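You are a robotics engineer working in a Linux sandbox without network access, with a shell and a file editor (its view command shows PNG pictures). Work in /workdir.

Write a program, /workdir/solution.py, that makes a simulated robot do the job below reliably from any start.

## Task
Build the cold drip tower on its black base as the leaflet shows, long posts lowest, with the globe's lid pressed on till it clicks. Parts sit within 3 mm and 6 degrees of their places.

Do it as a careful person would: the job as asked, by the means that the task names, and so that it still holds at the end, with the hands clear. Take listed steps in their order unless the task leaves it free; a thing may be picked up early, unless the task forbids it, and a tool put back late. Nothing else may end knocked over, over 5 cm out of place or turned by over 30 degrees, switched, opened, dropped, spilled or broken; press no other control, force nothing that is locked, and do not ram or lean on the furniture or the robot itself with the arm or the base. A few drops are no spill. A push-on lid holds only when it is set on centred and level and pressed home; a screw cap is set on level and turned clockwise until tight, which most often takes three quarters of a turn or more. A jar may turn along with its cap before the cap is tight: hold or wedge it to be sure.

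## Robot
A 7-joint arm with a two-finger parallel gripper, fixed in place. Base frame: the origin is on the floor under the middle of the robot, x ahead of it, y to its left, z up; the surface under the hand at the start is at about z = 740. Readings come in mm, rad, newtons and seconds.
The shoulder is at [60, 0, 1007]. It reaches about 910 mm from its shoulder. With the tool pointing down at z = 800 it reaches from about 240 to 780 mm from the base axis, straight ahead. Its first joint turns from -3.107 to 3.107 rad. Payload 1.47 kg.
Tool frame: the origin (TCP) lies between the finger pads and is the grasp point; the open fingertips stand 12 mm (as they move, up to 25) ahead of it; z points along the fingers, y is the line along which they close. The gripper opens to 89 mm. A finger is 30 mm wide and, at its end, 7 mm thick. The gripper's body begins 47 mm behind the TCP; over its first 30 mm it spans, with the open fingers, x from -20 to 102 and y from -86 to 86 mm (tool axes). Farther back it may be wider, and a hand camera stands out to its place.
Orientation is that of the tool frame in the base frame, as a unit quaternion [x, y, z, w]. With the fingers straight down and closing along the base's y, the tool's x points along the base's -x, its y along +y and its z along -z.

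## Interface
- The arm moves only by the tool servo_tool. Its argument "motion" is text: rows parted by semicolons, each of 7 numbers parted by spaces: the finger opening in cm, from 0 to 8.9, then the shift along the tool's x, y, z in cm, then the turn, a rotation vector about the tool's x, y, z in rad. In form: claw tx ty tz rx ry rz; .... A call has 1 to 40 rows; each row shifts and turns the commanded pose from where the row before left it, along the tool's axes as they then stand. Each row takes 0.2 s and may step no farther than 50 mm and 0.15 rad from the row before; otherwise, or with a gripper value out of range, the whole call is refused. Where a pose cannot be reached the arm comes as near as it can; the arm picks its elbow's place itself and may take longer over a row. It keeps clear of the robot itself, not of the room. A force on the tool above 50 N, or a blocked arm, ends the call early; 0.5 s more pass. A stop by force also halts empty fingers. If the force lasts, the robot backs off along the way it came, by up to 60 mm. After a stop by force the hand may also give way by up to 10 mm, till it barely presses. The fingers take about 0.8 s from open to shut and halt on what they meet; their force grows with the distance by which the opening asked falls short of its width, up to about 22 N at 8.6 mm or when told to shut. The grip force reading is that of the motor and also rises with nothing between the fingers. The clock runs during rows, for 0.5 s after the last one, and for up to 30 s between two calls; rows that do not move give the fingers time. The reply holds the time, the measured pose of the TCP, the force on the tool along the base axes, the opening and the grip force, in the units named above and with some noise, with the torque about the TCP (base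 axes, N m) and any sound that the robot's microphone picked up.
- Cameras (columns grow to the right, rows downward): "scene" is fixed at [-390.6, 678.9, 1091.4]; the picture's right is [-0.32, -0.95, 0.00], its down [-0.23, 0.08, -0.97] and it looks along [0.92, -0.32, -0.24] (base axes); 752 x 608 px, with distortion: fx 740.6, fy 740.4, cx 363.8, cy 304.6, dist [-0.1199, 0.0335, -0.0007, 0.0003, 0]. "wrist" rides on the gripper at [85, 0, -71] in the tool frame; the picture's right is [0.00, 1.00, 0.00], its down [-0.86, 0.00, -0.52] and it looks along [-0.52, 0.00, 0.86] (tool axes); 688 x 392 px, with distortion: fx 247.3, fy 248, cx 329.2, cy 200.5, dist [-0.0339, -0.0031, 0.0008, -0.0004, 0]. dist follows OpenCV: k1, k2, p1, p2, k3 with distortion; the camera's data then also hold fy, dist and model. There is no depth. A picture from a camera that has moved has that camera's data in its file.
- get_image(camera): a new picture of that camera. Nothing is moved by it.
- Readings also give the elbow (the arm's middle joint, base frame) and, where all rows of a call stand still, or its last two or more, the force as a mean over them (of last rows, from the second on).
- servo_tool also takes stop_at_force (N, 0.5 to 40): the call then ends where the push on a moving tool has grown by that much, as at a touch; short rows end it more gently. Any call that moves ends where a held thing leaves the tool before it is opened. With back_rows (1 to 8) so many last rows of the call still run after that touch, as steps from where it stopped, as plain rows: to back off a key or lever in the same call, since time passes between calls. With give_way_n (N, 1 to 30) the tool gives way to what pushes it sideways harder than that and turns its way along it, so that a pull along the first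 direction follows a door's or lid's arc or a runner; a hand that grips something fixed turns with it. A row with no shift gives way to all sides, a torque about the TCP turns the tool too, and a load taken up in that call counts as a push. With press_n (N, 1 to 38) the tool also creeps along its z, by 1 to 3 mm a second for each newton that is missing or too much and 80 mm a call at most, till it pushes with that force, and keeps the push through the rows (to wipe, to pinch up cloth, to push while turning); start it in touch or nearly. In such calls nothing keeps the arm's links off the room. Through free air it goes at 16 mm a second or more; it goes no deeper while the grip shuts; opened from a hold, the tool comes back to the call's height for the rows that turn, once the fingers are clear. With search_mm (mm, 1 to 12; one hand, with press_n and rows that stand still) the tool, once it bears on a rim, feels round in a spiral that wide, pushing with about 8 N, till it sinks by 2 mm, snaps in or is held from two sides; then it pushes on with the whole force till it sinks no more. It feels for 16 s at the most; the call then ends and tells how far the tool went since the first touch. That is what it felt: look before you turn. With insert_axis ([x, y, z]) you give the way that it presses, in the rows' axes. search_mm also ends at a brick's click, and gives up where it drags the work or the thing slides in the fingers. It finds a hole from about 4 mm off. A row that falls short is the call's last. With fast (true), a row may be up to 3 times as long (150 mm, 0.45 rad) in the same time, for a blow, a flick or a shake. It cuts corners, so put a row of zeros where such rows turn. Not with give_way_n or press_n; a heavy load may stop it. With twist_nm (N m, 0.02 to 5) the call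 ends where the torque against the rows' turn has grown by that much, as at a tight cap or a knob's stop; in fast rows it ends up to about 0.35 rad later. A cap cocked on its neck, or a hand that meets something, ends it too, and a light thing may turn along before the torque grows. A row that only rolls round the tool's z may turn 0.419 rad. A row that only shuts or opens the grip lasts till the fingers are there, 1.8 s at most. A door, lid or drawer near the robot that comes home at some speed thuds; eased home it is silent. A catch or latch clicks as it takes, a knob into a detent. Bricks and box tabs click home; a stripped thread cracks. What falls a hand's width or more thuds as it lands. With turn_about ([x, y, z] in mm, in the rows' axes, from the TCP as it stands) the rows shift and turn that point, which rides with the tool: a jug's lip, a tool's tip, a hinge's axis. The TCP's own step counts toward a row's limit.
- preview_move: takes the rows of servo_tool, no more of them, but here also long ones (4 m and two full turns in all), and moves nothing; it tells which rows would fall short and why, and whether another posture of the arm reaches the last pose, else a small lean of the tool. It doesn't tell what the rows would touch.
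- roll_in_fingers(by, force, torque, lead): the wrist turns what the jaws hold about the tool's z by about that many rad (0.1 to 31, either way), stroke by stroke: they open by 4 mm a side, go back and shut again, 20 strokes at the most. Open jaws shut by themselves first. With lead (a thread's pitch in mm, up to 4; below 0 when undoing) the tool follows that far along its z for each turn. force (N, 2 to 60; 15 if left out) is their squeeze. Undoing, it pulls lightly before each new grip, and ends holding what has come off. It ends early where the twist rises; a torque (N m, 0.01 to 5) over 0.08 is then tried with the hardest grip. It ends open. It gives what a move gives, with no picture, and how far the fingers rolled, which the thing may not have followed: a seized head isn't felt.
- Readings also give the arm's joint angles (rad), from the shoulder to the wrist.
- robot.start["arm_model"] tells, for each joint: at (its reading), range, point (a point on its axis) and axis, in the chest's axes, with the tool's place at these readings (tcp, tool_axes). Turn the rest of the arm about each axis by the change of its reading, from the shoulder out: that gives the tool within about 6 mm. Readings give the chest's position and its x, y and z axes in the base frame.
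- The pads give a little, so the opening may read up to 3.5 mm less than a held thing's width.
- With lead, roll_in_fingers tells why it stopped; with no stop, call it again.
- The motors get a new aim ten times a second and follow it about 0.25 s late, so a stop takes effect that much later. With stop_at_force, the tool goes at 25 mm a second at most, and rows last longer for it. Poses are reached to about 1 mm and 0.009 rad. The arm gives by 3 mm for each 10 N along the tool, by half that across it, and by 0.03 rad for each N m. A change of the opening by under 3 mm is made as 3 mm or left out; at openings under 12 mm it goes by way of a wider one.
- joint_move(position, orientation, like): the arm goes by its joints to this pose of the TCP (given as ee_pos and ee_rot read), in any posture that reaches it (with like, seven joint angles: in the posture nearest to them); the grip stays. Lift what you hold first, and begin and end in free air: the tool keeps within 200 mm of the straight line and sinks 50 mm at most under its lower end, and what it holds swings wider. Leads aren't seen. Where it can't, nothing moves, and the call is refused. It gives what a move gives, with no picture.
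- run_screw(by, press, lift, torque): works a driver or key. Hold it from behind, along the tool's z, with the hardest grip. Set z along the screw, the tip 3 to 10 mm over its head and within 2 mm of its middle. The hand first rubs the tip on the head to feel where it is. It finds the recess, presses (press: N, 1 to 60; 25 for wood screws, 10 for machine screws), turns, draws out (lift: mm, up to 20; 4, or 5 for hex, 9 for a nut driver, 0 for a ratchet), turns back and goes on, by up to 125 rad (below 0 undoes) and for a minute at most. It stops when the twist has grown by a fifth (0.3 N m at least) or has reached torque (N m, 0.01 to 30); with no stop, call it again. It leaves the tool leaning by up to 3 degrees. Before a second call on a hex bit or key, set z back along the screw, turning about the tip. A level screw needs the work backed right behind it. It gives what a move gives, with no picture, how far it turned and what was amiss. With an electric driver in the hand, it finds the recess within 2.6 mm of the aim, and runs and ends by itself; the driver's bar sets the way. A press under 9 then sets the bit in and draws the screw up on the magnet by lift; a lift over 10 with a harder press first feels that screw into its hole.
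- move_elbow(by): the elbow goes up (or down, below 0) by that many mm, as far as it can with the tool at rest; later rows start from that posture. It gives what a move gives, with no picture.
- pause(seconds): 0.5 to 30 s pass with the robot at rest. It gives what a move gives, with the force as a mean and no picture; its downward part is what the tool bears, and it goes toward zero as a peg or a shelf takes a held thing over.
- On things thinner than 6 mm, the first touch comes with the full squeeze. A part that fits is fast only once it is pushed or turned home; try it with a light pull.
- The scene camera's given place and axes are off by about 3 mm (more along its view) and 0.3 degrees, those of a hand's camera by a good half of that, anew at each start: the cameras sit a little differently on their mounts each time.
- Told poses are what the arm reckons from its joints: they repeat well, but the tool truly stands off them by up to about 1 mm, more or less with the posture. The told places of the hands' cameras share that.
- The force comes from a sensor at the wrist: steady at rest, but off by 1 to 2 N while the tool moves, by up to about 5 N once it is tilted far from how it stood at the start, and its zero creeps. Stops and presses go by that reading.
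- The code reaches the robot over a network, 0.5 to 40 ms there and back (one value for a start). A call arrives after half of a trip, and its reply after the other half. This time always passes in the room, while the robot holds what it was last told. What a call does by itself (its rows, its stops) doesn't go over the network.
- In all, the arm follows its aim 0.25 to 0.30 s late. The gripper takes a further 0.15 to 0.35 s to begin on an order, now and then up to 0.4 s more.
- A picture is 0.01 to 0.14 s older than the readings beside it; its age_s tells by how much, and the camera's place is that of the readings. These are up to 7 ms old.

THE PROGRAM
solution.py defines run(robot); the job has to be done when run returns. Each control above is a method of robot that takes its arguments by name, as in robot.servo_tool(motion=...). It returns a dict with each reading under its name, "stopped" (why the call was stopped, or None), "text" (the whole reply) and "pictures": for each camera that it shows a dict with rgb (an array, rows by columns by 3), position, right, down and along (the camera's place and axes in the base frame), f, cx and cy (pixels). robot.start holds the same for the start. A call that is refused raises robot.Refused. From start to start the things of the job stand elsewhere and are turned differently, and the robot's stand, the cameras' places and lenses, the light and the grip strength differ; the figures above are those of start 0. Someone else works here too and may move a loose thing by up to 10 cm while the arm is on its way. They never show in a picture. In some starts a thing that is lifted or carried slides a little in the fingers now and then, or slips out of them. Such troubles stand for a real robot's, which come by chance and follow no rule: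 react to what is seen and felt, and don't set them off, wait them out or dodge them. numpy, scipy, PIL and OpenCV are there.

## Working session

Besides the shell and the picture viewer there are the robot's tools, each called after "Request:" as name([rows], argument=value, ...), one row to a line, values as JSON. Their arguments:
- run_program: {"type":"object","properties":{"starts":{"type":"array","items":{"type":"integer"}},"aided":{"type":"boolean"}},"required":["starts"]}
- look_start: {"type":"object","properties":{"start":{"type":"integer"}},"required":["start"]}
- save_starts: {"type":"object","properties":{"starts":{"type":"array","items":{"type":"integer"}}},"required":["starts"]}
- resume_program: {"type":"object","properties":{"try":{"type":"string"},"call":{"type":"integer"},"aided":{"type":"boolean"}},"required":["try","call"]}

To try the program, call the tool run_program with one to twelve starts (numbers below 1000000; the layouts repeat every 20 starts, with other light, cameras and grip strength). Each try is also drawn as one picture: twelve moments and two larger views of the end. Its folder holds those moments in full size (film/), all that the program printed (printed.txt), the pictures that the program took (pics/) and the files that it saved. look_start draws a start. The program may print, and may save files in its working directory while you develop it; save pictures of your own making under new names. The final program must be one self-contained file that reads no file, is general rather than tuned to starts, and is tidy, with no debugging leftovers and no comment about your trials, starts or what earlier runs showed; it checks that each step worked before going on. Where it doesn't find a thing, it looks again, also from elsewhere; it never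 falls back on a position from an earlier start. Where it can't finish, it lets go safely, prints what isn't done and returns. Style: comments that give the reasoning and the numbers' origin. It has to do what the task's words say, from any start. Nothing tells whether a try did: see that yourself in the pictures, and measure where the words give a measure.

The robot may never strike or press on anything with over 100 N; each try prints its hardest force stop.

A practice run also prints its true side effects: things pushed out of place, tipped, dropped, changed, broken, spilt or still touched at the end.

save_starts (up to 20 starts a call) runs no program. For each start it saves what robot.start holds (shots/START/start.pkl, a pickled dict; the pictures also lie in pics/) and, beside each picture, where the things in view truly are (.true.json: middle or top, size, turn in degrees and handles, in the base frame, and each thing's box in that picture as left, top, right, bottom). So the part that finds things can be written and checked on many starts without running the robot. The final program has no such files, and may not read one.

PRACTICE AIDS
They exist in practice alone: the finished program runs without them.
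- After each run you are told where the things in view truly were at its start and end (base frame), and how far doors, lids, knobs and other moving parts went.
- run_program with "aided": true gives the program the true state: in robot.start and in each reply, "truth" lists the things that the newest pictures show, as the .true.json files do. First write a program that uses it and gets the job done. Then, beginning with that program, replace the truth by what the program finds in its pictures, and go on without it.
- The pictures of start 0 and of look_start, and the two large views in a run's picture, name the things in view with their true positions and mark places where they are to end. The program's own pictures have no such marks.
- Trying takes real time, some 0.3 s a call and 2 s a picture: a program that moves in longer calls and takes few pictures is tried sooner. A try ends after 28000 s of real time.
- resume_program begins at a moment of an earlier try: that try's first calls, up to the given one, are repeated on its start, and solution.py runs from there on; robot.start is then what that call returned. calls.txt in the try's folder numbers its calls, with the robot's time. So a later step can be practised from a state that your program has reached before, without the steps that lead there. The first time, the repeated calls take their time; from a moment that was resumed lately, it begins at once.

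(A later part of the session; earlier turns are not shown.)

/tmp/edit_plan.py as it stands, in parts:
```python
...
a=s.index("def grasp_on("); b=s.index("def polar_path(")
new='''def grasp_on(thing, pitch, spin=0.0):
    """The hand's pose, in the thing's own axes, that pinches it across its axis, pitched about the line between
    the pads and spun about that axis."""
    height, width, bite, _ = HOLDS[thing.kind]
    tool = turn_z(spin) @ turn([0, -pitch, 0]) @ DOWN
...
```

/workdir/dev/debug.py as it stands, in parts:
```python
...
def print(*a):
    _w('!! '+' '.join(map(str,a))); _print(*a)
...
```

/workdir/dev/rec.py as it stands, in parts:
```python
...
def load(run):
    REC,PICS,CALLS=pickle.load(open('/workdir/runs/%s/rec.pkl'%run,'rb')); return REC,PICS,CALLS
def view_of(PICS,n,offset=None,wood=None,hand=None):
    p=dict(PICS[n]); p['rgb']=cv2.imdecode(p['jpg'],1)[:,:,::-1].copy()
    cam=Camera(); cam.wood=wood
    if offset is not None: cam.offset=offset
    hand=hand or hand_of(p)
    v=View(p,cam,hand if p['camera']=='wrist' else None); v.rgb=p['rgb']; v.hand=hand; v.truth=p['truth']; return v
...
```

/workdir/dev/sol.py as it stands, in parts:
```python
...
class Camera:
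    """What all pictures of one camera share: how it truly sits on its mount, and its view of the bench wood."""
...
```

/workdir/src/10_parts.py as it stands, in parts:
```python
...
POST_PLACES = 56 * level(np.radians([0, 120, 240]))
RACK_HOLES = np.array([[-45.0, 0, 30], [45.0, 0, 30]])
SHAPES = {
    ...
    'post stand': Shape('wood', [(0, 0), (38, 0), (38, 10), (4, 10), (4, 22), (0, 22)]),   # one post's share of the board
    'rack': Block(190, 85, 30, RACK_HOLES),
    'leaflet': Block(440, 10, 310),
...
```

```bash
cd /workdir && cat src/50_arm.py src/60_job.py; cat dev/debug.py dev/mk.sh
```

```text
# -------------------------------------------------------------------------------------------- the arm

class Arm:
    """Moves the hand by poses in the base frame, and takes the pictures."""

    def __init__(self, robot):
        self.robot = robot
        self.read(robot.start)
        self.aim = (self.tcp, self.tool)   # the pose that the robot holds as commanded
        self.opening = min(self.reply['width'], 89.0)
        self.cameras = {'wrist': Camera(), 'scene': Camera()}
        self.heard = ''

    def read(self, reply):
        self.reply = reply
        self.tcp = np.array(reply['ee_pos'], float)
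        self.tool = Rotation.from_quat(reply['ee_rot']).as_matrix()
        self.width = float(reply['width'])

    def polar(self):
        """The commanded pose in polar terms. The twist is counted the way round that the last joint took."""
        polar = to_polar(*self.aim)
        roll = self.reply['joint angles'][6]
        polar[5] = wrap(polar[5] + roll) - roll
        return polar

    def servo(self, poses, rest=0, **options):
        """Runs through the poses, one row each, and rests for some rows. Gives the reason if it was stopped."""
        poses = list(poses)
        poses += [poses[-1] if poses else self.aim] * rest
        for first in range(0, len(poses), 40):
            rows = []
            for tcp, tool in poses[first:first + 40]:
                shift = (tcp - self.aim[0]) @ self.aim[1]
                spin = Rotation.from_matrix(self.aim[1].T @ tool).as_rotvec()
                rows.append(' '.join('%.5f' % value for value in (self.opening / 10, *shift / 10, *spin)))
                self.aim = (tcp, tool)
            self.read(self.robot.servo_tool(motion='; '.join(rows), **options))
            self.heard += str(self.reply.get('heard', ''))
            if self.reply['stopped'] or options.get('press_n') or np.linalg.norm(self.tcp - self.aim[0]) > 8:
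                self.aim = (self.tcp, self.tool)
                return self.reply['stopped'] or (None if options.get('press_n') else 'the arm fell short')
        # Rows are relative, so the commanded pose is only reckoned. The joints move in steps of about 1 mm at
        # the tool; taking over half of what is read keeps the reckoning true without chasing those steps.
        if rest:
            lag = Rotation.from_matrix(self.aim[1].T @ self.tool).as_rotvec()
            self.aim = ((self.aim[0] + self.tcp) / 2, self.aim[1] @ turn(lag / 2))
        return None

    def line(self, tcp, tool=None, step=30.0, rest=1, **options):
        """A straight move in steps of so many mm."""
        start, axes = self.aim
        spin = Rotation.from_matrix(axes.T @ (axes if tool is None else tool)).as_rotvec()
        count = int(max(np.linalg.norm(tcp - start) / step, np.linalg.norm(spin) / 0.13)) + 1
        return self.servo([(start + share * (tcp - start), axes @ turn(share * spin)) for share in np.arange(1, count + 1) / count],
                          rest, **options)

    def trim(self, tcp, tool, within=0.45):
        """Steps on until the pose that is read, not only the commanded one, is the wanted one."""
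        for _ in range(3):
            spin = Rotation.from_matrix(tool @ self.tool.T).as_rotvec()
            if np.linalg.norm((tcp - self.tcp) * [1, 1, 0.3]) < within and np.linalg.norm(spin) < 0.006:
                return
            self.line(self.aim[0] + tcp - self.tcp, turn(spin) @ self.aim[1])

    def grip(self, opening):
        self.opening = float(np.clip(opening, 0, 89))
        self.servo([], rest=2)

    def view(self, name='wrist'):
        picture = self.robot.get_image(camera=name)['pictures'][name]
        return View(picture, self.cameras[name], (self.tcp, self.tool, self.width) if name == 'wrist' else None)


# -------------------------------------------------------------------------------------------- the job

# The leaflet's steps: the kind of part, the earlier steps whose parts it sits on (0 is the base), and how far
# its foot is above the foot of those. Three long posts stand on the base's pins and three short ones on theirs.
STEPS = [('base', [], 0), ('carafe', [0], 16), ('long post', [0], 16), ('long post', [0], 16), ('long post', [0], 16),
         ('plate', [2, 3, 4], 96), ('cylinder', [5], -16), ('disc', [6], 31), ('spreader', [6], 68),
         ('short post', [2], 108), ('short post', [3], 108), ('short post', [4], 108),
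         ('plate', [9, 10, 11], 70), ('globe', [12], -9), ('lid', [13], 90), ('rod', [14], -61)]

# How far above its seat a part can first touch what it goes into or onto.
ENTRY = {'carafe': 6, 'long post': 12, 'short post': 11, 'plate': 23, 'cylinder': 28, 'disc': 43,
         'spreader': 6, 'globe': 21, 'lid': 6, 'rod': 79}


class Job:
    def __init__(self, robot):
        self.robot = robot
        self.arm = Arm(robot)
        self.furniture, self.loose, self.tower = [], [], []
        self.held = None       # the thing in the hand
        self.grasp = None      # the hand's pose in that thing's axes
        self.survey_views = []

    def things(self, without=None):
        return [thing for thing in self.furniture + self.loose + self.tower if thing is not without]

    # ---- moving about

    def carry_along(self):
        """Puts the held thing where the hand now has it."""
        self.held.axes = self.arm.tool @ self.grasp[1].T
        self.held.foot = self.arm.tcp - self.held.axes @ self.grasp[0]

    def note_grasp(self):
        self.grasp = (self.arm.tcp - self.held.foot) @ self.held.axes, self.held.axes.T @ self.arm.tool

    def expect(self, stopped, doing):
        """Checks that a move ran to its end and that the hand still has what it had."""
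        if self.held and self.arm.width < HOLDS[self.held.kind][1] - 7:
            kind, self.held = self.held.kind, None
            raise Trouble(f'the {kind} left the fingers while {doing}')
        if self.held:
            self.carry_along()
        if stopped:
            raise Trouble(f'while {doing}: {stopped}')

    def travel(self, tcp, tool, opening=None):
        arm = self.arm
        load = (self.held.shape.skin(8) - self.grasp[0]) @ self.grasp[1] if self.held else []
        if opening is not None and abs(opening - arm.opening) > 2:
            arm.opening = opening
        places, tools, clear = plan_path(arm.polar(), to_polar(tcp, tool), max(arm.width, arm.opening), load, self.things())
        self.expect(arm.servo(zip(places[1:], tools[1:]), rest=2), 'on the way')

    def look_round(self, point, distance, count):
        views = []
        for pose in viewpoints(point, distance, count, self.arm.width, self.things()):
            self.travel(*pose)
            views.append(self.arm.view())
        return views

    # ---- finding the parts

    def first_bearing(self):
        """Where the base is as seen from the shoulder, from the scene camera, or else where the hand is."""
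        camera = self.arm.cameras['scene']
        picture = self.robot.start['pictures']['scene']
        camera.wood = View(picture, camera).wood
        grid = bench_map(SHOULDER, 760)
        away = np.linalg.norm((grid - SHOULDER)[..., :2], axis=-1)
        found = find_parts(['base'], [View(picture, camera)], grid, (away > 300) & (away < 760) & (grid[..., 0] > 0), [])
        point = found[0].foot if found else self.arm.tcp
        return np.arctan2(point[1], point[0] - SHOULDER[0])

    def sweep(self, bearing, offset=0.0):
        """Pictures of the bench from high up, in a near and a far row that span the arm's share of it."""
        height = max([1080] + [thing.foot[2] + thing.shape.height + 60 for thing in self.tower])
        stops = [(350, side, -0.3) for side in (-30, 0, 30)] + [(570, side, -0.5) for side in (38, 19, 0, -19, -36)]
        views = []
        for distance, side, lean in stops:
            self.travel(*from_polar([distance, bearing + np.radians(side + offset), height, 0, lean, 0]), opening=89)
            views.append(self.arm.view())
        return views

    def survey(self):
        """Finds the bench, what stands on it and the base, and measures how the wrist camera sits."""
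        arm = self.arm
        camera = arm.cameras['wrist']
        bearing = self.first_bearing()
        self.expect(arm.line(np.r_[arm.tcp[:2], max(arm.tcp[2], 1050)]), 'rising')
        views = self.sweep(bearing)
        camera.wood = np.median([view.wood for view in views], 0)
        self.grid = bench_map(SHOULDER + 480 * level(bearing), 680)
        self.bench = find_bench(views, self.grid)
        self.furniture = find_leaflets(views, self.grid, self.bench)
        for leaflet in self.furniture:   # its pictures of the parts are not parts
            under = (self.grid - leaflet.foot) @ turn_z(leaflet.yaw)
            self.bench &= (np.abs(under[..., 0]) > 230) | (under[..., 1] < 0)
        self.furniture += find_rack(views, self.grid, self.bench)
        flats = find_parts(['base', 'plate', 'plate'], views, self.grid, self.bench, self.furniture)
        if not flats or flats[0].kind != 'base':
            raise Trouble('the base is not to be seen')
        self.tower, self.loose = flats[:1], flats[1:]

        # The camera's error on its mount turns with the hand while the base stays put, so views of the base
        # with the hand twisted three ways tell the two apart.
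        over = to_polar(flats[0].foot + 200 * UP, DOWN)
        twisted = []
        for twist in (1.9, 0, -1.9):
            self.travel(*from_polar([min(over[0], 620), over[1], over[2], 0, 0, twist]))
            twisted.append(arm.view())
        fit([(thing, freedom(3, 0, 0, 0.05)) for thing in flats], views + twisted, flats, (5, 3, 3), freedom(1.2, 2.5, 0.003, 0.003))
        for rack in self.furniture:
            if rack.kind == 'rack':
                fit([(rack, freedom(3, 0, 0, 0.03))], views + twisted, flats)
        self.bearing = over[1]
        self.take_stock(views, self.grid, self.bench)

    def missing(self):
        kinds = [kind for kind, _, _ in STEPS]
        for thing in self.tower + self.loose + [self.held] * bool(self.held):
            kinds.remove(thing.kind)
        return kinds

    def take_stock(self, views, grid, allowed):
        """Looks in these views for all parts whose place is not known."""
        found = find_parts(self.missing(), views, grid, allowed, self.things())
        self.loose += found
        for thing in found:
            thing.views = views
            if thing.kind == 'rod' and thing.tilt < 0.1 and not any(other.kind == 'rod stand' for other in self.furniture):
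                self.furniture.append(Thing('rod stand', np.r_[thing.foot[:2], BENCH]))

    def on_bench(self, points):
        cells = np.rint((points - self.grid[0, 0])[..., :2] / CELL).astype(int).clip(0, len(self.grid) - 1)
        return self.bench[cells[..., 0], cells[..., 1]]

    def look_again(self, thing):
        """Finds a loose thing anew round where it was: someone may have moved it by up to 100 mm."""
        views = self.look_round(thing.middle, 260, 4)
        self.loose.remove(thing)
        self.drop_stale(views)
        grid = bench_map(thing.middle, 200)
        self.take_stock(views, grid, self.on_bench(grid))

    def drop_stale(self, views):
        """Forgets the loose things that these views show not to be there, and gives them."""
        stale = []
        for thing in self.loose:
            clear = [view for view in views if view.shows(thing.place(thing.shape.skin(12))).mean() > 0.8
                     and not hidden(thing.middle[None] + thing.axis * thing.shape.height / 2, view.pose()[0], self.things(thing))[0]]
            if clear and likeness(thing, clear, self.things()) < 0.2:
                stale.append(thing)
        self.loose = [thing for thing in self.loose if thing not in stale]
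        return stale

    def choose(self, kind):
        """A loose part of this kind; of several, the one most in the others' way to the tower."""
        for offset in (None, 9, -9):
            if offset is not None:
                views = self.sweep(self.bearing, offset)
                self.drop_stale(views)
                self.take_stock(views, self.grid, self.bench)
            parts = [thing for thing in self.loose if thing.kind == kind]
            if parts:
                return min(parts, key=lambda thing: flat_gap(thing.foot, SHOULDER) * (-1 if kind == 'plate' else 1))
        raise Trouble(f'no {kind} is to be seen')

    # ---- picking up

    def still_there(self, thing, close):
        """Measures a thing once more from where the hand is. Gives how far it turned out to be off, or
        raises if the picture does not show it there."""
        view = self.arm.view()
        before = thing.copy()
        if thing.tilt > 0.1:
            support = fit([(thing, freedom(1, 1, 0.02, 0.02))], thing.views + [view], self.things(), (3, 3))[0]
        else:
            support = fit([(thing, freedom(0.7 if close else 2, 0, 0, 0.02 * (thing.kind == 'plate')))], [view], self.things(), (5, 3))[0]
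        score = np.sqrt(support * likeness(thing, [view], self.things()))
        self.log('seen', thing, close=close, support=support, score=score, moved=thing.middle - before.middle, view=view)
        if score < 0.25:
            return None
        return before

    def pick(self, thing, stance):
        arm = self.arm
        _, width, _, rise = HOLDS[thing.kind]
        grasp = (stance.tcp - thing.foot) @ thing.axes, thing.axes.T @ stance.tool
        back = -BACK_OFF * stance.tool[:, 2]
        self.travel(stance.tcp + back, stance.tool, stance.opening)
        if not self.still_there(thing, False):
            self.look_again(thing)
            raise Trouble(f'the {thing.kind} was not where it had been seen')
        tcp, tool = thing.place(grasp[0]), thing.axes @ grasp[1]
        arm.line(tcp + 0.8 * back, tool, rest=0)
        stopped = arm.line(tcp, tool, step=8, stop_at_force=6)
        if stopped or not self.still_there(thing, True):
            arm.line(arm.tcp + back, step=10)
            self.look_again(thing)
            raise Trouble(f'the hand met something on its way to the {thing.kind}' if stopped else f'the {thing.kind} had gone')
        arm.trim(thing.place(grasp[0]), thing.axes @ grasp[1], within=0.9)
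        arm.grip(0)
        if abs(arm.width - width + 1) > 3:
            felt = arm.width
            arm.grip(stance.opening)
            arm.line(arm.tcp + back, step=10)
            self.look_again(thing)
            raise Trouble(f'the fingers shut to {felt:.0f} mm on the {thing.kind}, which is {width:.0f} wide')
        # The pads have brought the thing to the middle between them, and its axis into their plane.
        across = arm.tool[:, 1]
        pinch = thing.place(grasp[0])
        thing.shift(np.r_[across * ((arm.tcp - pinch) @ across), 0, 0, 0])
        if thing.kind != 'plate':
            thing.axes = turn(turn_between(thing.axis, unit(thing.axis - across * (thing.axis @ across)))) @ thing.axes
            thing.foot -= across * ((thing.foot - arm.tcp) @ across)
        self.loose.remove(thing)
        self.held = thing
        self.note_grasp()
        self.log('gripped', thing)
        self.expect(arm.line(arm.aim[0] + rise * UP, step=10), 'lifting it')
        self.check_hold(arm.view())

    def check_hold(self, view):
        """Sees whether the held thing has slid or swung between the pads, and takes that over."""
        arm, thing = self.arm, self.held
        trial = thing.copy()
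        x, y, z = arm.tool.T
        pinch = arm.tcp + 15 * z
        motions = [np.r_[3 * x, 0, 0, 0], np.r_[3 * z, 0, 0, 0], 0.08 * np.r_[np.cross(y, thing.middle - pinch), y]]
        support = fit([(trial, np.array(motions).T)], [view], self.things(), (8, 4, 3))[0]
        self.log('hold', thing, support=support, moved=(trial.foot - thing.foot) @ arm.tool,
                 swung=np.degrees(turn_between(thing.axis, trial.axis) @ y), view=view, trial=trial)

    # ---- setting down

    def goal(self, step):
        """Where the part of a step belongs, by the parts that it sits on as they are now."""
        kind, under, height = STEPS[step]
        seats = [self.tower[i] for i in under]
        foot = np.mean([seat.foot + seat.axis * height for seat in seats], 0)
        axes = self.tower[0].axes
        if kind == 'long post':
            foot = foot + axes @ POST_PLACES[step - 2]
        if kind == 'plate':
            spokes = [(seat.foot - foot) @ axes for seat in seats]
            axes = axes @ turn_z(np.mean([wrap(np.arctan2(s[1], s[0]), 2 * np.pi / 3) for s in spokes]))
        return Thing(kind, foot, axes)

    def measure_tower(self, view):
        """Shifts the whole tower by what a view shows of its topmost disc, the base or a plate."""
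        disc = [thing for thing in self.tower if thing.kind in ('base', 'plate')][-1]
        trial = disc.copy()
        support = fit([(trial, freedom(2, 0, 0, 0.01))], [view], self.things(disc) + [self.held] * bool(self.held), (5, 3))[0]
        self.log('tower', disc, support=support, moved=trial.foot - disc.foot, turned=np.degrees(wrap(trial.yaw - disc.yaw)), view=view)
        if support > 0.3:
            spin, pivot = trial.axes @ disc.axes.T, disc.foot
            for thing in self.tower:
                thing.foot, thing.axes = trial.foot + spin @ (thing.foot - pivot), spin @ thing.axes

    def pose_for(self, goal, like):
        """The hand's pose nearest to like that has the held thing at its goal."""
        axes = like @ self.grasp[1].T
        axes = turn(turn_between(axes[:, 2], goal.axis)) @ axes
        if goal.kind == 'plate':
            axes = turn_z(wrap(goal.yaw - np.arctan2(axes[1, 0], axes[0, 0]), 2 * np.pi / 3)) @ axes
        return goal.foot + axes @ self.grasp[0], axes @ self.grasp[1]

    def put(self, goal_now, entry):
        """Sets the held thing down by touch at the goal that goal_now gives, and lets go of it."""
        arm, thing = self.arm, self.held
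        stance = best_stance(goal_now(), self.grasp, self.things(), placing=True)
        if stance is None:
            raise Trouble(f'there is no room for the hand to set the {thing.kind} down')
        self.travel(stance.tcp + (entry + 14) * UP, stance.tool)
        view = arm.view()
        self.check_hold(view)
        self.measure_tower(view)
        tcp, tool = self.pose_for(goal_now(), stance.tool)
        self.expect(arm.line(tcp + (entry + 5) * UP, tool, step=5), 'lining it up')
        arm.trim(tcp + (entry + 5) * UP, tool)
        self.carry_along()
        self.log('lined up', thing, goal=goal_now())
        arm.line(arm.aim[0] - (entry + 10) * UP, step=3, stop_at_force=4)
        self.expect(None, 'setting it down')
        self.log('touch', thing, left=arm.tcp - tcp)
        if arm.tcp[2] - tcp[2] > 3:
            arm.servo([], rest=2, press_n=8, search_mm=4, insert_axis=(-UP @ arm.tool).tolist())
            self.expect(None, 'feeling for its seat')
            self.log('search', thing, left=arm.tcp - tcp)
        if arm.tcp[2] - tcp[2] > 3:
            arm.line(arm.tcp + (entry + 14 - arm.tcp[2] + tcp[2]) * UP, step=5)
            self.expect(None, 'lifting it off')
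            raise Trouble(f'the {thing.kind} did not go into its seat')
        arm.grip(stance.opening)
        thing.foot[2], self.held = goal_now().foot[2], None
        thing.axes = turn(turn_between(thing.axis, UP)) @ thing.axes
        arm.line(arm.aim[0] - BACK_OFF * arm.tool[:, 2], step=12)

    def press_lid(self):
        """Presses the lid home with the shut fingertips; the pads alone would slide on it."""
        arm, lid = self.arm, self.tower[-1]
        top = lid.foot + lid.shape.height * UP
        spot = to_polar(top, DOWN)
        for lean in np.radians([0, 8, 16, 24, 32]):
            tool = from_polar([*spot[:3], 0, -lean, 0])[1]
            tcp = top - tool @ [-15 * (lean > 0), 0, fingertip(0)]   # a leaning finger touches with its corner
            if posture(tcp + 25 * UP, tool)[3] < 0.7:
                break
        self.travel(tcp + 25 * UP, tool)
        arm.grip(0)
        for force in (16, 24, 32):
            arm.line(tcp + 5 * UP, tool, step=10)
            arm.line(tcp - 14 * UP, tool, step=2, stop_at_force=force)
            self.log('press', lid, left=arm.tcp - tcp)
            arm.line(tcp + 25 * UP, tool, step=10)
            if 'snap' in arm.heard or 'click' in arm.heard:
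                lid.foot[2] -= 1
                return
        raise Trouble('the lid did not click')

    def do_step(self, step):
        kind = STEPS[step][0]
        if not self.held:
            thing = self.choose(kind)
            stance = plan_move(thing, self.goal(step), self.things(thing))
            if stance is None:
                raise Trouble(f'there is no way to take the {kind}')
            self.log('plan', thing, cost=stance.cost, polar=to_polar(stance.tcp, stance.tool), opening=stance.opening)
            self.pick(thing, stance)
        thing = self.held
        self.arm.heard = ''
        self.put(lambda: self.goal(step), ENTRY[kind])
        self.tower.append(thing)
        view = self.arm.view()
        trial = thing.copy()
        support = fit([(trial, freedom(1.5, 0, 0, 0.01 * (kind == 'plate')))], [view], self.things(thing), (4, 3))[0]
        self.log('placed', thing, support=support, moved=trial.foot - thing.foot, view=view, trial=trial)
        if kind == 'plate':
            thing.foot, thing.axes = trial.foot, trial.axes
        if kind == 'lid':
            self.press_lid()

    def build(self):
        self.survey()
        self.log('survey')
        troubles = 0
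        while len(self.tower) < len(STEPS):
            try:
                self.do_step(len(self.tower))
            except Trouble as trouble:
                print('Trouble:', trouble)
                troubles += 1
                if troubles > 4:
                    raise

    def log(self, *args, **kwargs):
        pass


def run(robot):
    job = Job(robot)
    try:
        job.build()
    except Trouble as trouble:
        print('Not done:', trouble)


# ======== development wrapper
import pickle as _pk, time as _time
np.set_printoptions(precision=1, suppress=True, linewidth=200)
_N={'tower base':'base','small carafe':'carafe','long post':'long post','short post':'short post','tower plate':'plate','grounds cylinder':'cylinder','filter disc':'disc','drip spreader':'spreader','water globe':'globe','globe lid':'lid','drip valve rod':'rod'}
class _Spy:
    def __init__(s,r): s.r=r; s.start=r.start; s.n=0; s.truth=[]; s.pic=0
    def __getattr__(s,name):
        def call(**k):
            out=getattr(s.r,name)(**k); s.n+=1
            _CALLS.append((s.n,name,{a:(b if a!='motion' else b.count(';')+1) for a,b in k.items()},{a:b for a,b in out.items() if a not in('pictures','truth','text')}))
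            if name=='get_image':
                s.pic=s.n
                pic=dict(out['pictures'][k['camera']]); pic['jpg']=cv2.imencode('.jpg',pic.pop('rgb')[:,:,::-1].copy(),[cv2.IMWRITE_JPEG_QUALITY,95,cv2.IMWRITE_JPEG_SAMPLING_FACTOR,cv2.IMWRITE_JPEG_SAMPLING_FACTOR_444])[1]
                pic['camera']=k['camera']; pic['hand']=(out.get('ee_pos'),out.get('ee_rot'),out.get('width')); pic['truth']=out.get('truth'); _PICS[s.n]=pic
                if 'truth' in out: t=out['truth']; s.truth=t['things'] if isinstance(t,dict) else t
            else:
                if out.get('heard'): _w('    HEARD %d %s'%(s.n,out['heard']))
                if out.get('stopped') and 'as much as was asked' not in out['stopped']: _w('    STOP %d %s'%(s.n,out['stopped'][:150]))
            return out
        return call
_L=[]; _REC=[]; _PICS={}; _CALLS=[]
def _w(t): _L.append(t); open('log.txt','a').write(t+'\n')
def _err(job,thing):
    c=[t for t in job.robot.truth if _N.get(t['name'])==thing.kind]
    if not c: return ''
    mid=thing.middle+(6*UP if thing.kind=='base' else 0)
    t=min(c,key=lambda t:np.linalg.norm(mid-t['centre']))
    y=' yaw %.1f'%np.degrees(wrap(thing.yaw-np.radians(t['yaw']+90),np.radians(120))) if thing.kind in('base','plate') else ''
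    return ' ERR%s tilt %.0f/%d%s'%(mid-t['centre'],np.degrees(thing.tilt),t['tilt'],y)
def _log(job,tag,thing=None,view=None,trial=None,goal=None,**k):
    if tag=='survey':
        _w('camera %s'%(job.arm.cameras['wrist'].offset*[1,1,1,57,57,57]))
        for t in job.things(): _w('  %s %s tilt %.0f s %.2f'%(t.kind,t.middle,np.degrees(t.tilt),getattr(t,'score',0)))
        return
    txt=' '.join('%s %s'%(a,('%.2f'%b if isinstance(b,float) else b)) for a,b in k.items())
    if view is not None: txt+=_err(job,thing)+(' TRIAL'+_err(job,trial) if trial else '')
    if tag in('touch','search','press','gripped'): txt+=' F%s w%.1f'%(np.array(job.arm.reply['wrist_force']),job.arm.width)
    _w('%s%d %s %s %s'%('' if tag=='plan' else '  ',job.robot.n,tag,thing.kind if thing else '',txt))
    if view is not None:
        dump=lambda t:(t.kind,t.foot.copy(),t.axes.copy())
        _REC.append(dict(tag=tag,pic=job.robot.pic,thing=dump(thing),things=[dump(t) for t in job.things()],held=job.held and dump(job.held),hand=(job.arm.tcp,job.arm.tool,job.arm.width),offset=job.arm.cameras['wrist'].offset,wood=job.arm.cameras['wrist'].wood,truth=job.robot.truth))
Job.log=_log
_run=run; _print=print
def print(*a):
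    _w('!! '+' '.join(map(str,a))); _print(*a)
def run(robot):
    t0=_time.time()
    try: _run(_Spy(robot))
    finally: _pk.dump((_REC,_PICS,_CALLS),open('rec.pkl','wb')); _w('real time %.0f cpu %.0f'%(_time.time()-t0,_time.process_time()))
#!/bin/sh
cd /workdir; cat src/[0-9]*.py > dev/sol.py; cat dev/sol.py dev/debug.py > solution.py; python3 -c "import ast;ast.parse(open('solution.py').read())"
```

```bash
cd /workdir && cat dev/util.py dev/mkworlds.py dev/ls.py dev/seat.py dev/rec.py dev/t5.py dev/tv.py; ls dev; ls runs | tail -30; cat runs/013_start4/log.txt | cut -c1-220
```

```text
import numpy as np, cv2, json, pickle, glob, os
from scipy.spatial.transform import Rotation as Rot
class Cam:
    def __init__(s,p):
        s.rgb=p.get('rgb'); s.pos=np.array(p['position'],float)
        R=np.array([p['right'],p['down'],p['along']],float)
        u,_,vt=np.linalg.svd(R); s.R=u@vt
        s.K=np.array([[p['f'],0,p['cx']],[0,p.get('fy',p['f']),p['cy']],[0,0,1.]])
        s.dist=np.array(p.get('dist',[0]*5),float)
    def project(s,P):
        P=np.asarray(P,float); q=(P-s.pos)@s.R.T
        x=q[...,0]/q[...,2]; y=q[...,1]/q[...,2]
        k1,k2,p1,p2,k3=s.dist; r2=x*x+y*y; g=1+r2*(k1+r2*(k2+r2*k3))
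        xd=x*g+2*p1*x*y+p2*(r2+2*x*x); yd=y*g+p1*(r2+2*y*y)+2*p2*x*y
        return np.stack([s.K[0,0]*xd+s.K[0,2],s.K[1,1]*yd+s.K[1,2]],-1)
    def ray(s,uv):
        uv=np.asarray(uv,float); sh=uv.shape[:-1]
        n=cv2.undistortPointsIter(uv.reshape(-1,1,2),s.K,s.dist,None,None,(3,30,1e-9)).reshape(-1,2)
        d=np.c_[n,np.ones(len(n))]@s.R
        d/=np.linalg.norm(d,axis=1,keepdims=True)
        return d.reshape(sh+(3,))
    def onz(s,uv,z):
        d=s.ray(uv); t=(z-s.pos[2])/d[...,2]
        return s.pos+d*t[...,None]
def load(png):
    p=json.load(open(png[:-4]+'.json')); p['rgb']=cv2.imread(png)[:,:,::-1].copy(); return Cam(p)
def tri(cams,uvs):
    A=np.zeros((3,3)); b=np.zeros(3)
    for c,uv in zip(cams,uvs):
        d=c.ray(np.array(uv,float)); M=np.eye(3)-np.outer(d,d); A+=M; b+=M@c.pos
    return np.linalg.solve(A,b)
def truth(s):
    T={}
    for c in ('scene','wrist'):
        for t in json.load(open(f'/workdir/shots/{s}/pics/000_{c}.true.json'))['things']:
            T[(t['name'],tuple(t['centre']))]=t
    return list(T.values())
CAMT=np.array([85,0,-71.])
def toolpose(w):
    Rc=np.array([[0,1,0],[-0.8572,0,-0.515],[-0.515,0,0.8572]])
    R=w.R.T@Rc; return w.pos-R@CAMT,R
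def rect(cam,P,ax,rr,zz,sc=6,grid=True):
    v=cam.pos-P; e=np.cross(ax,v); e/=np.linalg.norm(e)
    r=np.arange(-rr,rr,1/sc); z=np.arange(zz[1],zz[0],-1/sc)
    X=P+r[None,:,None]*e+z[:,None,None]*ax
    uv=cam.project(X).astype(np.float32)
    im=cv2.remap(cam.rgb,uv[...,0],uv[...,1],cv2.INTER_CUBIC)[:,:,::-1].copy()
    if grid:
        for g in range(-200,200,10):
            for h in range(-200,200,10):
                cv2.circle(im,(int((g+rr)*sc),int((zz[1]-h)*sc)),1,(0,0,255) if g and h else (255,0,0),-1)
            cv2.putText(im,str(g),(0,int((zz[1]-g)*sc)+4),0,0.4,(0,0,255),1)
    return im
from tv import *
KIT=['base','carafe']+['long post','short post']*3+['plate']*2+['cylinder','disc','spreader','globe','lid','rod']
W={}
for d in runs():
    S=shots(d)[:8]; V=mkviews([s['pic'] for s in S]); TT=alltruth(S)
    b=[t for t in TT if t['name']=='tower base'][0]['centre']
    grid=bench_map(b,680); bench=find_bench(V,grid); L=find_leaflets(V,grid,bench)
    for l in L:
        q=(grid-l.foot)@turn_z(l.yaw); bench&=~((abs(q[...,0])<230)&(q[...,1]>0))
    F=find_parts(['base','plate','plate'],V,grid,bench,L); fit([(f,freedom(3,0,0,.05)) for f in F],V,F,mount=freedom(1.2,2.5,.003,.003)); F+=find_parts([k for k in KIT if k not in('base','plate')],V,grid,bench,L+F); R=find_rack(V,grid,bench)
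    W[int(d[-3:])-100]=dict(parts=[(t.kind,t.foot,t.axes) for t in F],furn=[(t.kind,t.foot,t.axes) for t in L+R],grid=grid,bench=bench,wood=vote(V,'wood',grid)); print(d,len(F),flush=True)
pickle.dump(W,open('worlds.pkl','wb'))
import sys,re,glob,numpy as np
np.set_printoptions(precision=1,suppress=True)
for d in sorted(glob.glob('runs/%s_start*'%sys.argv[1]),key=lambda d:int(d.split('start')[1])):
    L=open(d+'/log.txt').read().split('\n')
    def errs(tag,cond=''):
        return [(l,np.array(re.search(r'ERR\[([^\]]*)\]',l).group(1).split(),float)) for l in L if re.search(r'\d+ '+tag,l) and 'ERR' in l and cond in l]
    s=np.array([e for l,e in errs('seen')if abs(e).max()<8]); t=np.array([e for l,e in errs('tower')if abs(e).max()<8])
    print(d[5:],L[0],'seen',s.mean(0)[:2],s.std(0)[:2],'tower',t.mean(0)[:2],t.std(0)[:2])
    last=''
    for l,e in errs('hold'):
        if abs(e[2])>2 or np.hypot(*e[:2])>3.5: print('      ',l[:150])
import sys,re,glob,numpy as np
np.set_printoptions(precision=1,suppress=True)
vec=lambda l,k:np.array(re.search(k+r' ?\[([^\]]*)\]',l).group(1).split(),float)
from collections import defaultdict
D=defaultdict(list)
for d in sorted(glob.glob('runs/%s_start*'%sys.argv[1]),key=lambda d:int(d.split('start')[1])):
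    h=t=None
    for l in open(d+'/log.txt'):
        if 'ERR' in l and ' hold ' in l: h=vec(l,'ERR')
        if 'ERR' in l and ' tower ' in l: t=vec(l,'ERR')
        if ' touch ' in l:
            k=l.split(' touch ')[1].split(' left')[0]; e=vec(l,'left'); off=(t-h+e)[:2]
            D[k].append('%s%.1f(%.0f)'%('' if e[2]-h[2]<3 else d.split('start')[1]+'#',np.hypot(*off),e[2]-h[2]) if e[2]-h[2]>=3 else '%.1f'%np.hypot(*off))
for k in D: print(k,' '.join(D[k]))
from tv import *
def load(run):
    REC,PICS,CALLS=pickle.load(open('/workdir/runs/%s/rec.pkl'%run,'rb')); return REC,PICS,CALLS
def view_of(PICS,n,offset=None,wood=None,hand=None):
    p=dict(PICS[n]); p['rgb']=cv2.imdecode(p['jpg'],1)[:,:,::-1].copy()
    cam=Camera(); cam.wood=wood
    if offset is not None: cam.offset=offset
    hand=hand or hand_of(p)
    v=View(p,cam,hand if p['camera']=='wrist' else None); v.rgb=p['rgb']; v.hand=hand; v.truth=p['truth']; return v
def calls(CALLS,a,b):
    for n,name,k,o in CALLS:
        if a<=n<=b: print(n,name,k,'t',o.get('clock'),o.get('ee_pos'),'F',o.get('wrist_force'),'w',o.get('width'),'ff',o.get('finger_force'),o.get('heard') or '',(o.get('stopped') or '')[:60])
from rec import *
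import glob,time
def T(d): return Thing(*d)
def truth_of(r,thing):
    c=[t for t in r['truth'] if NAMES.get(t['name'])==thing.kind]
    return min(c,key=lambda t:np.linalg.norm(thing.middle-t['centre'])) if c else None
def cases(tag,pat):
    for d in sorted(glob.glob('/workdir/runs/'+pat)):
        run=d.split('/')[-1]; R,P,C=load(run)
        for r in R:
            if r['tag']==tag:
                v=view_of(P,r['pic'],r['offset'],r['wood'],r['hand']); yield run,r,v,T(r['thing']),[T(x) for x in r['things']]
if __name__=='__main__':
    out=[]
    for run,r,v,thing,others in cases('hold','013_*'):
        t=truth_of(r,thing)
        if t is None: continue
        true=thing.middle[2]-t['centre'][2]; prof=[]
        for s in np.arange(-30,31,2.):
            x=thing.copy(); x.foot[2]-=s; e=Edges(x,v,others,2); sup=e.pull(np.zeros(len(e.points)),1.2)[1].sum()/max(len(e.points),20)
            prof.append((sup,likeness(x,[v],others)))
        out.append((run,r['pic'],thing.kind,true,np.array(prof)))
    pickle.dump(out,open('/tmp/prof.pkl','wb'))
import sys; sys.path.insert(0,'/workdir/dev')
from data import *; from sol import *; from mont import mont
np.set_printoptions(precision=2,suppress=True,linewidth=170)
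NAMES={'tower base':'base','small carafe':'carafe','long post':'long post','short post':'short post','tower plate':'plate','grounds cylinder':'cylinder','filter disc':'disc','drip spreader':'spreader','water globe':'globe','globe lid':'lid','drip valve rod':'rod'}
RC=np.array([[0,1,0],[-0.8572,0,-0.515],[-0.515,0,0.8572]])
def hand_of(p,w=88.8):
    R=Rotation.from_matrix(np.array([p['right'],p['down'],p['along']]).T@RC).as_matrix(); return np.array(p['position'])-R@[85,0,-71.],R,w
def mkviews(pics,cam=None,w=88.8):
    cam=cam or Camera()
    if cam.wood is None: cam.wood=np.median([View(p,cam).wood for p in pics[:3]],0)
    V=[View(p,cam,hand_of(p,w)) for p in pics]
    for v,p in zip(V,pics): v.rgb=p['rgb']
    return V
def thing_of(t):
    k=NAMES[t['name']]; H=SHAPES[k].height
    x=Thing(k,[t['centre'][0],t['centre'][1],t['foot_top_z'][0]],turn_z(np.radians(t['yaw']+90))); x.t=t; return x
def loadpic(f):
    p=json.load(open(f[:-4]+'.json')); p['rgb']=cv2.imread(f)[:,:,::-1].copy(); return p
def draw(v,things,others=None,sc=3,around=None,half=60):
    im=cv2.resize(v.rgb[:,:,::-1],None,fx=sc,fy=sc,interpolation=cv2.INTER_CUBIC).copy()
    cs,_=cv2.findContours(v.open,cv2.RETR_LIST,cv2.CHAIN_APPROX_SIMPLE); cv2.drawContours(im,[c*sc for c in cs],-1,(255,128,0),1)
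    for t in things:
        if isinstance(t.shape,Block):
            c=np.array([[x,y,z] for x in(-1,1) for y in(-1,1) for z in(0,2)])*t.shape.half
            for i in range(8):
                for j in range(i):
                    if bin(i^j).count('1')==1:
                        uv,ok=v.project(t.place(np.linspace(c[i],c[j],40)))
                        for p in uv[ok]: cv2.circle(im,tuple(((p+.5)*sc).astype(int).tolist()),1,(255,0,255),-1)
            continue
        if not v.project(t.middle,margin=-40)[1]: continue
        e=Edges(t,v,things if others is None else others,3); uv=v.project(e.points)[0]; s=e.pull(np.zeros(len(uv)),1.0)[1]
        for p,q in zip(uv,s): cv2.circle(im,tuple(((p+.5)*sc).astype(int).tolist()),1,(0,int(255*min(1,q*1.5)),int(255*(1-min(1,q*1.5)))),-1)
    if around is not None:
        u=((v.project(around)[0])*sc).astype(int); im=cv2.getRectSubPix(im,(2*half*sc,2*half*sc),(float(u[0]),float(u[1])))
    return im
aided0.py
build.sh
data.py
debug.py
lib0.py
lib1.py
ls.py
mk.sh
mkworlds.py
mont.py
rec.py
seat.py
shapefit.py
sol.py
t1.py
t10.py
t11.py
t2.py
t3.py
t4.py
t5.py
t6.py
t7.py
t8.py
t9.py
tv.py
util.py
worlds.pkl
010_start103
010_start104
010_start105
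010_start106
010_start107
010_start108
010_start109
011_start110
011_start111
011_start112
011_start113
011_start114
011_start115
011_start116
011_start117
011_start118
011_start119
012_start0
013_start1
013_start10
013_start15
013_start16
013_start2
013_start3
013_start4
013_start5
013_start6
013_start7
013_start8
013_start9
camera [-0.2  1.4 -5.8  0.  -0.  -0. ]
  leaflet [917.6 174.9 876.9] tilt 28 s 0.00
  rack [656.7 151.8 755. ] tilt 0 s 0.00
  rod stand [781.3  -3.5 764. ] tilt 0 s 0.00
  plate [361.7 338.5 746. ] tilt 0 s 0.62
  plate [511.2 553.6 746. ] tilt 0 s 0.58
  long post [226.8 516.7 809.5] tilt 0 s 0.74
  long post [184.5 474.3 809.5] tilt 0 s 0.73
  long post [269.  559.6 809.5] tilt 0 s 0.72
  short post [311.4 517.1 791. ] tilt 0 s 0.71
  short post [269.1 474.7 791. ] tilt 0 s 0.70
  short post [226.7 432.1 791. ] tilt 0 s 0.64
  rod [781.3  -3.5 794. ] tilt 0 s 0.43
  lid [530.8  19.6 749. ] tilt 0 s 0.74
  spreader [457.1 107.7 748. ] tilt 0 s 0.65
  disc [865.4   5.7 757.5] tilt 0 s 0.46
  globe [607.3 406.7 788. ] tilt 0 s 0.62
  carafe [ 824.  -109.6  777. ] tilt 0 s 0.53
  cylinder [203.3 846.1 768.8] tilt 71 s 0.41
  base [534.5 231.8 748. ] tilt 0 s 0.59
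23 plan carafe cost 1.16 polar [768.4  -0.1 820.8  -0.   -0.4  -0. ] opening 63.60
  25 seen carafe close False support 0.40 score 0.36 moved [-1.4  0.2  0. ] ERR[-0.4  0.6  0. ] tilt 0/0
  28 seen carafe close True support 0.39 score 0.36 moved [-0.4 -0.1  0. ] ERR[-0.8  0.4  0. ] tilt 0/0
  29 gripped carafe  F[ 0.  -0.4  0.2] w43.6
  31 hold carafe support 0.41 moved [ 0.4  0.  -1.4] swung -0.48 ERR[-0.9  0.3  0. ] tilt 0/0 TRIAL ERR[-0.8  0.2  1.5] tilt 0/0
  33 hold carafe support 0.41 moved [-1.  0. -1.] swung -1.07 ERR[-0.7 -0.9 -0. ] tilt 0/0 TRIAL ERR[-0.9 -1.5  0.5] tilt 1/0
  33 tower base support 0.75 moved [-0.3 -0.3  0. ] turned -0.11 ERR[ 0.5 -0.2  0. ] tilt 0/0 yaw -0.4
  37 lined up carafe 
  38 touch carafe left [-0.5 -0.2  2.7] F[ 0.2 -0.2  0.9] w43.2
  41 placed carafe support 0.31 moved [0.7 0.6 0. ] ERR[-0.3 -0.8  0. ] tilt 0/0 TRIAL ERR[ 0.3 -0.2  0. ] tilt 0/0
41 plan long post cost 0.27 polar [490.3   1.3 843.3   0.    0.    0.1] opening 38.00
  43 seen long post close False support 0.69 score 0.76 moved [ 0.2 -1.   0. ] ERR[ 0.7 -1.7  0.5] tilt 0/0
  46 seen long post close True support 0.70 score 0.80 moved [-0.1 -0.4  0. ] ERR[ 0.6 -2.1  0.5] tilt 0/0
  47 gripped long post  F[0.4 0.  0.3] w17.6
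  49 hold long post support 0.43 moved [ 0.7 -0.  -0.6] swung 0.38 ERR[-0.9 -1.5  0. ] tilt 0/0 TRIAL ERR[-0.8 -1.3  0.6] tilt 0/0
  51 hold long post support 0.69 moved [ 0.9 -0.   0.4] swung 0.12 ERR[-1.5 -0.8  1.1] tilt 0/0 TRIAL ERR[-0.8 -0.4  0.7] tilt 0/0
  51 tower base support 0.47 moved [-0.  0.  0.] turned -0.00 ERR[ 0.3 -0.5  0. ] tilt 0/0 yaw -0.5
  52 lined up long post 
  53 touch long post left [-0.1 -0.2  1.3] F[0.4 0.4 0.6] w17.6
  56 placed long post support 0.68 moved [-0.8 -0.3  0. ] ERR[ 0.3 -0.3  0.5] tilt 0/0 TRIAL ERR[-0.5 -0.7  0.5] tilt 0/0
56 plan long post cost 0.29 polar [542.9   1.3 843.3   0.    0.   -0. ] opening 38.00
  58 seen long post close False support 0.68 score 0.76 moved [ 0.  -0.8  0. ] ERR[-0.2 -1.1  0.5] tilt 0/0
  61 seen long post close True support 0.70 score 0.80 moved [-0.2 -0.5  0. ] ERR[-0.4 -1.6  0.5] tilt 0/0
  62 gripped long post  F[0.1 0.3 1. ] w18.0
  64 hold long post support 0.61 moved [ 0.2  0.  -0. ] swung 0.76 ERR[-0.5 -1.1  0.3] tilt 0/0 TRIAL ERR[-0.6 -1.7  0.3] tilt 1/0
  66 hold long post support 0.61 moved [ 1.2 -0.  -0.1] swung 0.55 ERR[-1.1 -1.2  0.2] tilt 0/0 TRIAL ERR[-0.7 -0.7  0.3] tilt 1/0
  66 tower base support 0.63 moved [0.4 0.1 0. ] turned -0.01 ERR[ 0.2 -0.5  0. ] tilt 0/0 yaw -0.5
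  67 lined up long post 
  68 touch long post left [ 0.3 -0.2  0.1] F[ 0.3 -0.1  0.6] w18.0
  71 placed long post support 0.67 moved [-0.5 -0.7  0. ] ERR[-0.4 -0.2  0.5] tilt 0/0 TRIAL ERR[-0.9 -0.9  0.5] tilt 0/0
71 plan long post cost 0.28 polar [597.3   1.2 843.3   0.    0.    0. ] opening 38.00
  73 seen long post close False support 0.70 score 0.77 moved [ 0.1 -1.1  0. ] ERR[ 0.1 -0.5  0.5] tilt 0/0
  76 seen long post close True support 0.66 score 0.78 moved [ 0.  -0.5  0. ] ERR[ 0.1 -1.1  0.5] tilt 0/0
  79 gripped long post  F[0.3 0.  0. ] w18.0
  81 hold long post support 0.59 moved [0.1 0.  0.5] swung 0.80 ERR[-0.3 -1.6 -0.6] tilt 0/0 TRIAL ERR[-0.5 -2.3 -1.1] tilt 1/0
  83 hold long post support 0.53 moved [ 1.4  0.  -0.4] swung 1.04 ERR[-1.6 -0.1  0.1] tilt 0/0 TRIAL ERR[-1.3 -0.1  0.5] tilt 1/0
  83 tower base support 0.52 moved [-0.2  0.1  0. ] turned 0.00 ERR[ 0.7 -0.3 -0. ] tilt 0/0 yaw -0.5
  87 lined up long post 
  88 touch long post left [0.1 0.3 0.2] F[0.1 0.2 0.3] w18.0
  91 placed long post support 0.71 moved [-0.2  0.5  0. ] ERR[-0.4  0.1  0.5] tilt 0/0 TRIAL ERR[-0.6  0.6  0.5] tilt 0/0
91 plan plate cost 0.96 polar [685.9   0.9 764.    0.    0.    0.7] opening 73.70
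  93 seen plate close False support 0.54 score 0.72 moved [ 0.7 -0.7  0. ] ERR[ 0.8 -0.   0. ] tilt 0/0 yaw 0.2
  96 seen plate close True support 0.27 score 0.51 moved [0.2 0.2 0. ] ERR[1.  0.1 0. ] tilt 0/0 yaw 0.1
  98 gripped plate  F[ 0.6 -1.   0.5] w53.3
  100 hold plate support 0.47 moved [ 0.6  0.  -1.9] swung 0.75 ERR[-0.1 -0.3 -0. ] tilt 0/0 yaw 0.1 TRIAL ERR[-0.2  0.3  1.9] tilt 1/0 yaw 0.1
  102 hold plate support 0.49 moved [ 0.4 -0.  -1.6] swung 0.36 ERR[-0.  -0.2  0.2] tilt 0/0 yaw -0.6 TRIAL ERR[ 0.3 -0.1  1.8] tilt 1/0 yaw -0.6
  102 tower base support 0.60 moved [ 0.  -0.4  0. ] turned 0.00 ERR[ 0.4 -0.2 -0. ] tilt 0/0 yaw -0.5
  106 lined up plate 
  107 touch plate left [0.7 0.3 0.2] F[-0.1 -0.1  0.6] w53.3
  110 placed plate support 0.52 moved [ 0.2 -0.4  0. ] ERR[-0.4  0.4 -0. ] tilt 0/0 yaw -0.1 TRIAL ERR[-0.3  0.  -0. ] tilt 0/0 yaw -0.0
!! Trouble: there is no way to take the cylinder
!! Trouble: there is no way to take the cylinder
!! Trouble: there is no way to take the cylinder
!! Trouble: there is no way to take the cylinder
!! Trouble: there is no way to take the cylinder
!! Not done: there is no way to take the cylinder
real time 423 cpu 22
```

View /workdir/start0/pics/000_scene.png

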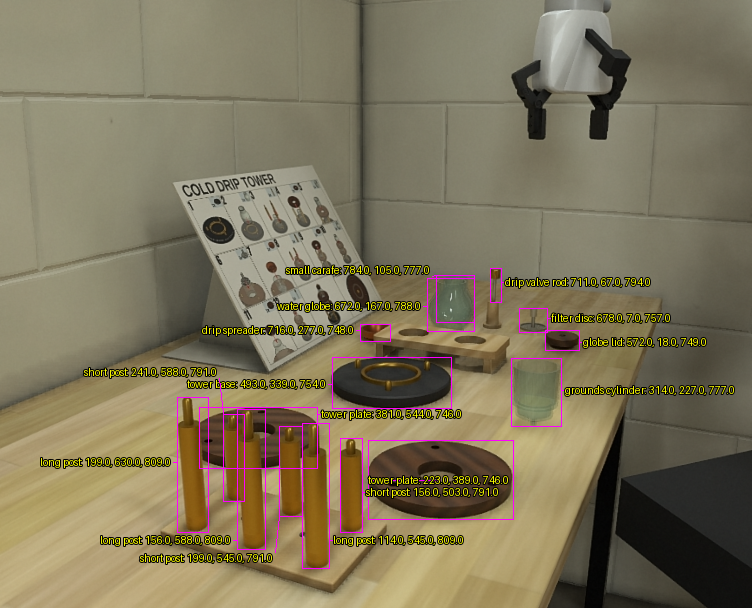

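```bash
cd /workdir && sed -i "s/RACK_HOLES = np.array(\[\[-45.0, 0, 30\], \[45.0, 0, 30\]\])/RACK_HOLES = np.array([[-45.0, 0, 34], [45.0, 0, 34]])/; s/Block(190, 85, 30, RACK_HOLES)/Block(190, 85, 34, RACK_HOLES)/" src/10_parts.py && grep -n "RACK_HOLES" src/10_parts.py && cat src/[0-5]*.py > dev/sol.py && cat dev/mont.py dev/data.py && cd dev && cat > /tmp/a.py <<'E'
import sys; sys.path.insert(0,'/workdir/dev')
from t5 import *
R,P,C=load('013_start4')
ks=sorted(P)[:11]; print(ks)
cam=Camera()
V=[view_of(P,k) for k in ks[:8]]
w=np.median([v.wood for v in V],0)
V=[view_of(P,k,wood=w) for k in ks[:8]]
ims=[v.rgb[:,:,::-1] for v in V]
cv2.imwrite('/tmp/v/a.png',np.vstack([np.hstack(ims[i:i+2]) for i in range(0,8,2)]))
for t in P[ks[1]]['truth']: print(t['name'],t['centre'],t['tilt'])
E
python3 /tmp/a.py
```

```text
70:RACK_HOLES = np.array([[-45.0, 0, 34], [45.0, 0, 34]])
89:    'rack': Block(190, 85, 34, RACK_HOLES),
import cv2,sys,numpy as np
def mont(ims,cols,out,sc=1):
    ims=[cv2.imread(i) if isinstance(i,str) else i for i in ims]
    h=max(i.shape[0] for i in ims); w=max(i.shape[1] for i in ims)
    rows=(len(ims)+cols-1)//cols
    M=np.zeros((rows*h,cols*w,3),np.uint8)
    for k,i in enumerate(ims):
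        M[k//cols*h:k//cols*h+i.shape[0],k%cols*w:k%cols*w+i.shape[1]]=i if i.ndim==3 else i[...,None]
    if sc!=1: M=cv2.resize(M,None,fx=sc,fy=sc,interpolation=cv2.INTER_AREA if sc<1 else cv2.INTER_CUBIC)
    cv2.imwrite(out,M)
if __name__=='__main__': mont(sys.argv[3:],int(sys.argv[2]),sys.argv[1])
import pickle,glob,cv2,json,numpy as np
def runs(): return [d for d in sorted(glob.glob('/workdir/runs/01[01]_start*')) if glob.glob(d+'/log.pkl')]
def shots(d):
    log=pickle.load(open(d+'/log.pkl','rb')); fs=sorted(glob.glob(d+'/pics/*wrist.png'))[2:]
    out=[]
    for f,(tag,cam,p,q,j,T) in zip(fs,log):
        cam=dict(cam); cam['rgb']=cv2.imread(f)[:,:,::-1].copy()
        out.append(dict(tag=tag,pic=cam,ee_pos=p,ee_rot=q,joints=j,truth=T,file=f))
    return out
def alltruth(S):
    T={}
    for s in S:
        for t in s['truth']:
            k=[k for k in T if k[0]==t['name'] and np.hypot(k[1]-t['centre'][0],k[2]-t['centre'][1])<(5 if t['name'] in('long post','short post','tower plate') else 1e9)]
            if not k: T[(t['name'],*t['centre'])]=t
    return list(T.values())
[3, 5, 7, 9, 11, 13, 15, 17, 19, 21, 23]
tower base [534.0, 232.0, 754.0] 0
small carafe [823.0, -110.0, 777.0] 0
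long post [184.0, 475.0, 809.0] 0
long post [227.0, 517.0, 809.0] 0
long post [269.0, 559.0, 809.0] 0
tower plate [362.0, 338.0, 746.0] 0
short post [227.0, 432.0, 791.0] 0
short post [269.0, 475.0, 791.0] 0
short post [312.0, 517.0, 791.0] 0
tower plate [511.0, 553.0, 746.0] 0
grounds cylinder [623.0, 121.0, 783.0] 0
filter disc [864.0, 5.0, 757.0] 0
drip spreader [457.0, 107.0, 748.0] 0
water globe [607.0, 405.0, 788.0] 0
drip valve rod [782.0, -3.0, 794.0] 1
globe lid [530.0, 19.0, 749.0] 0
```

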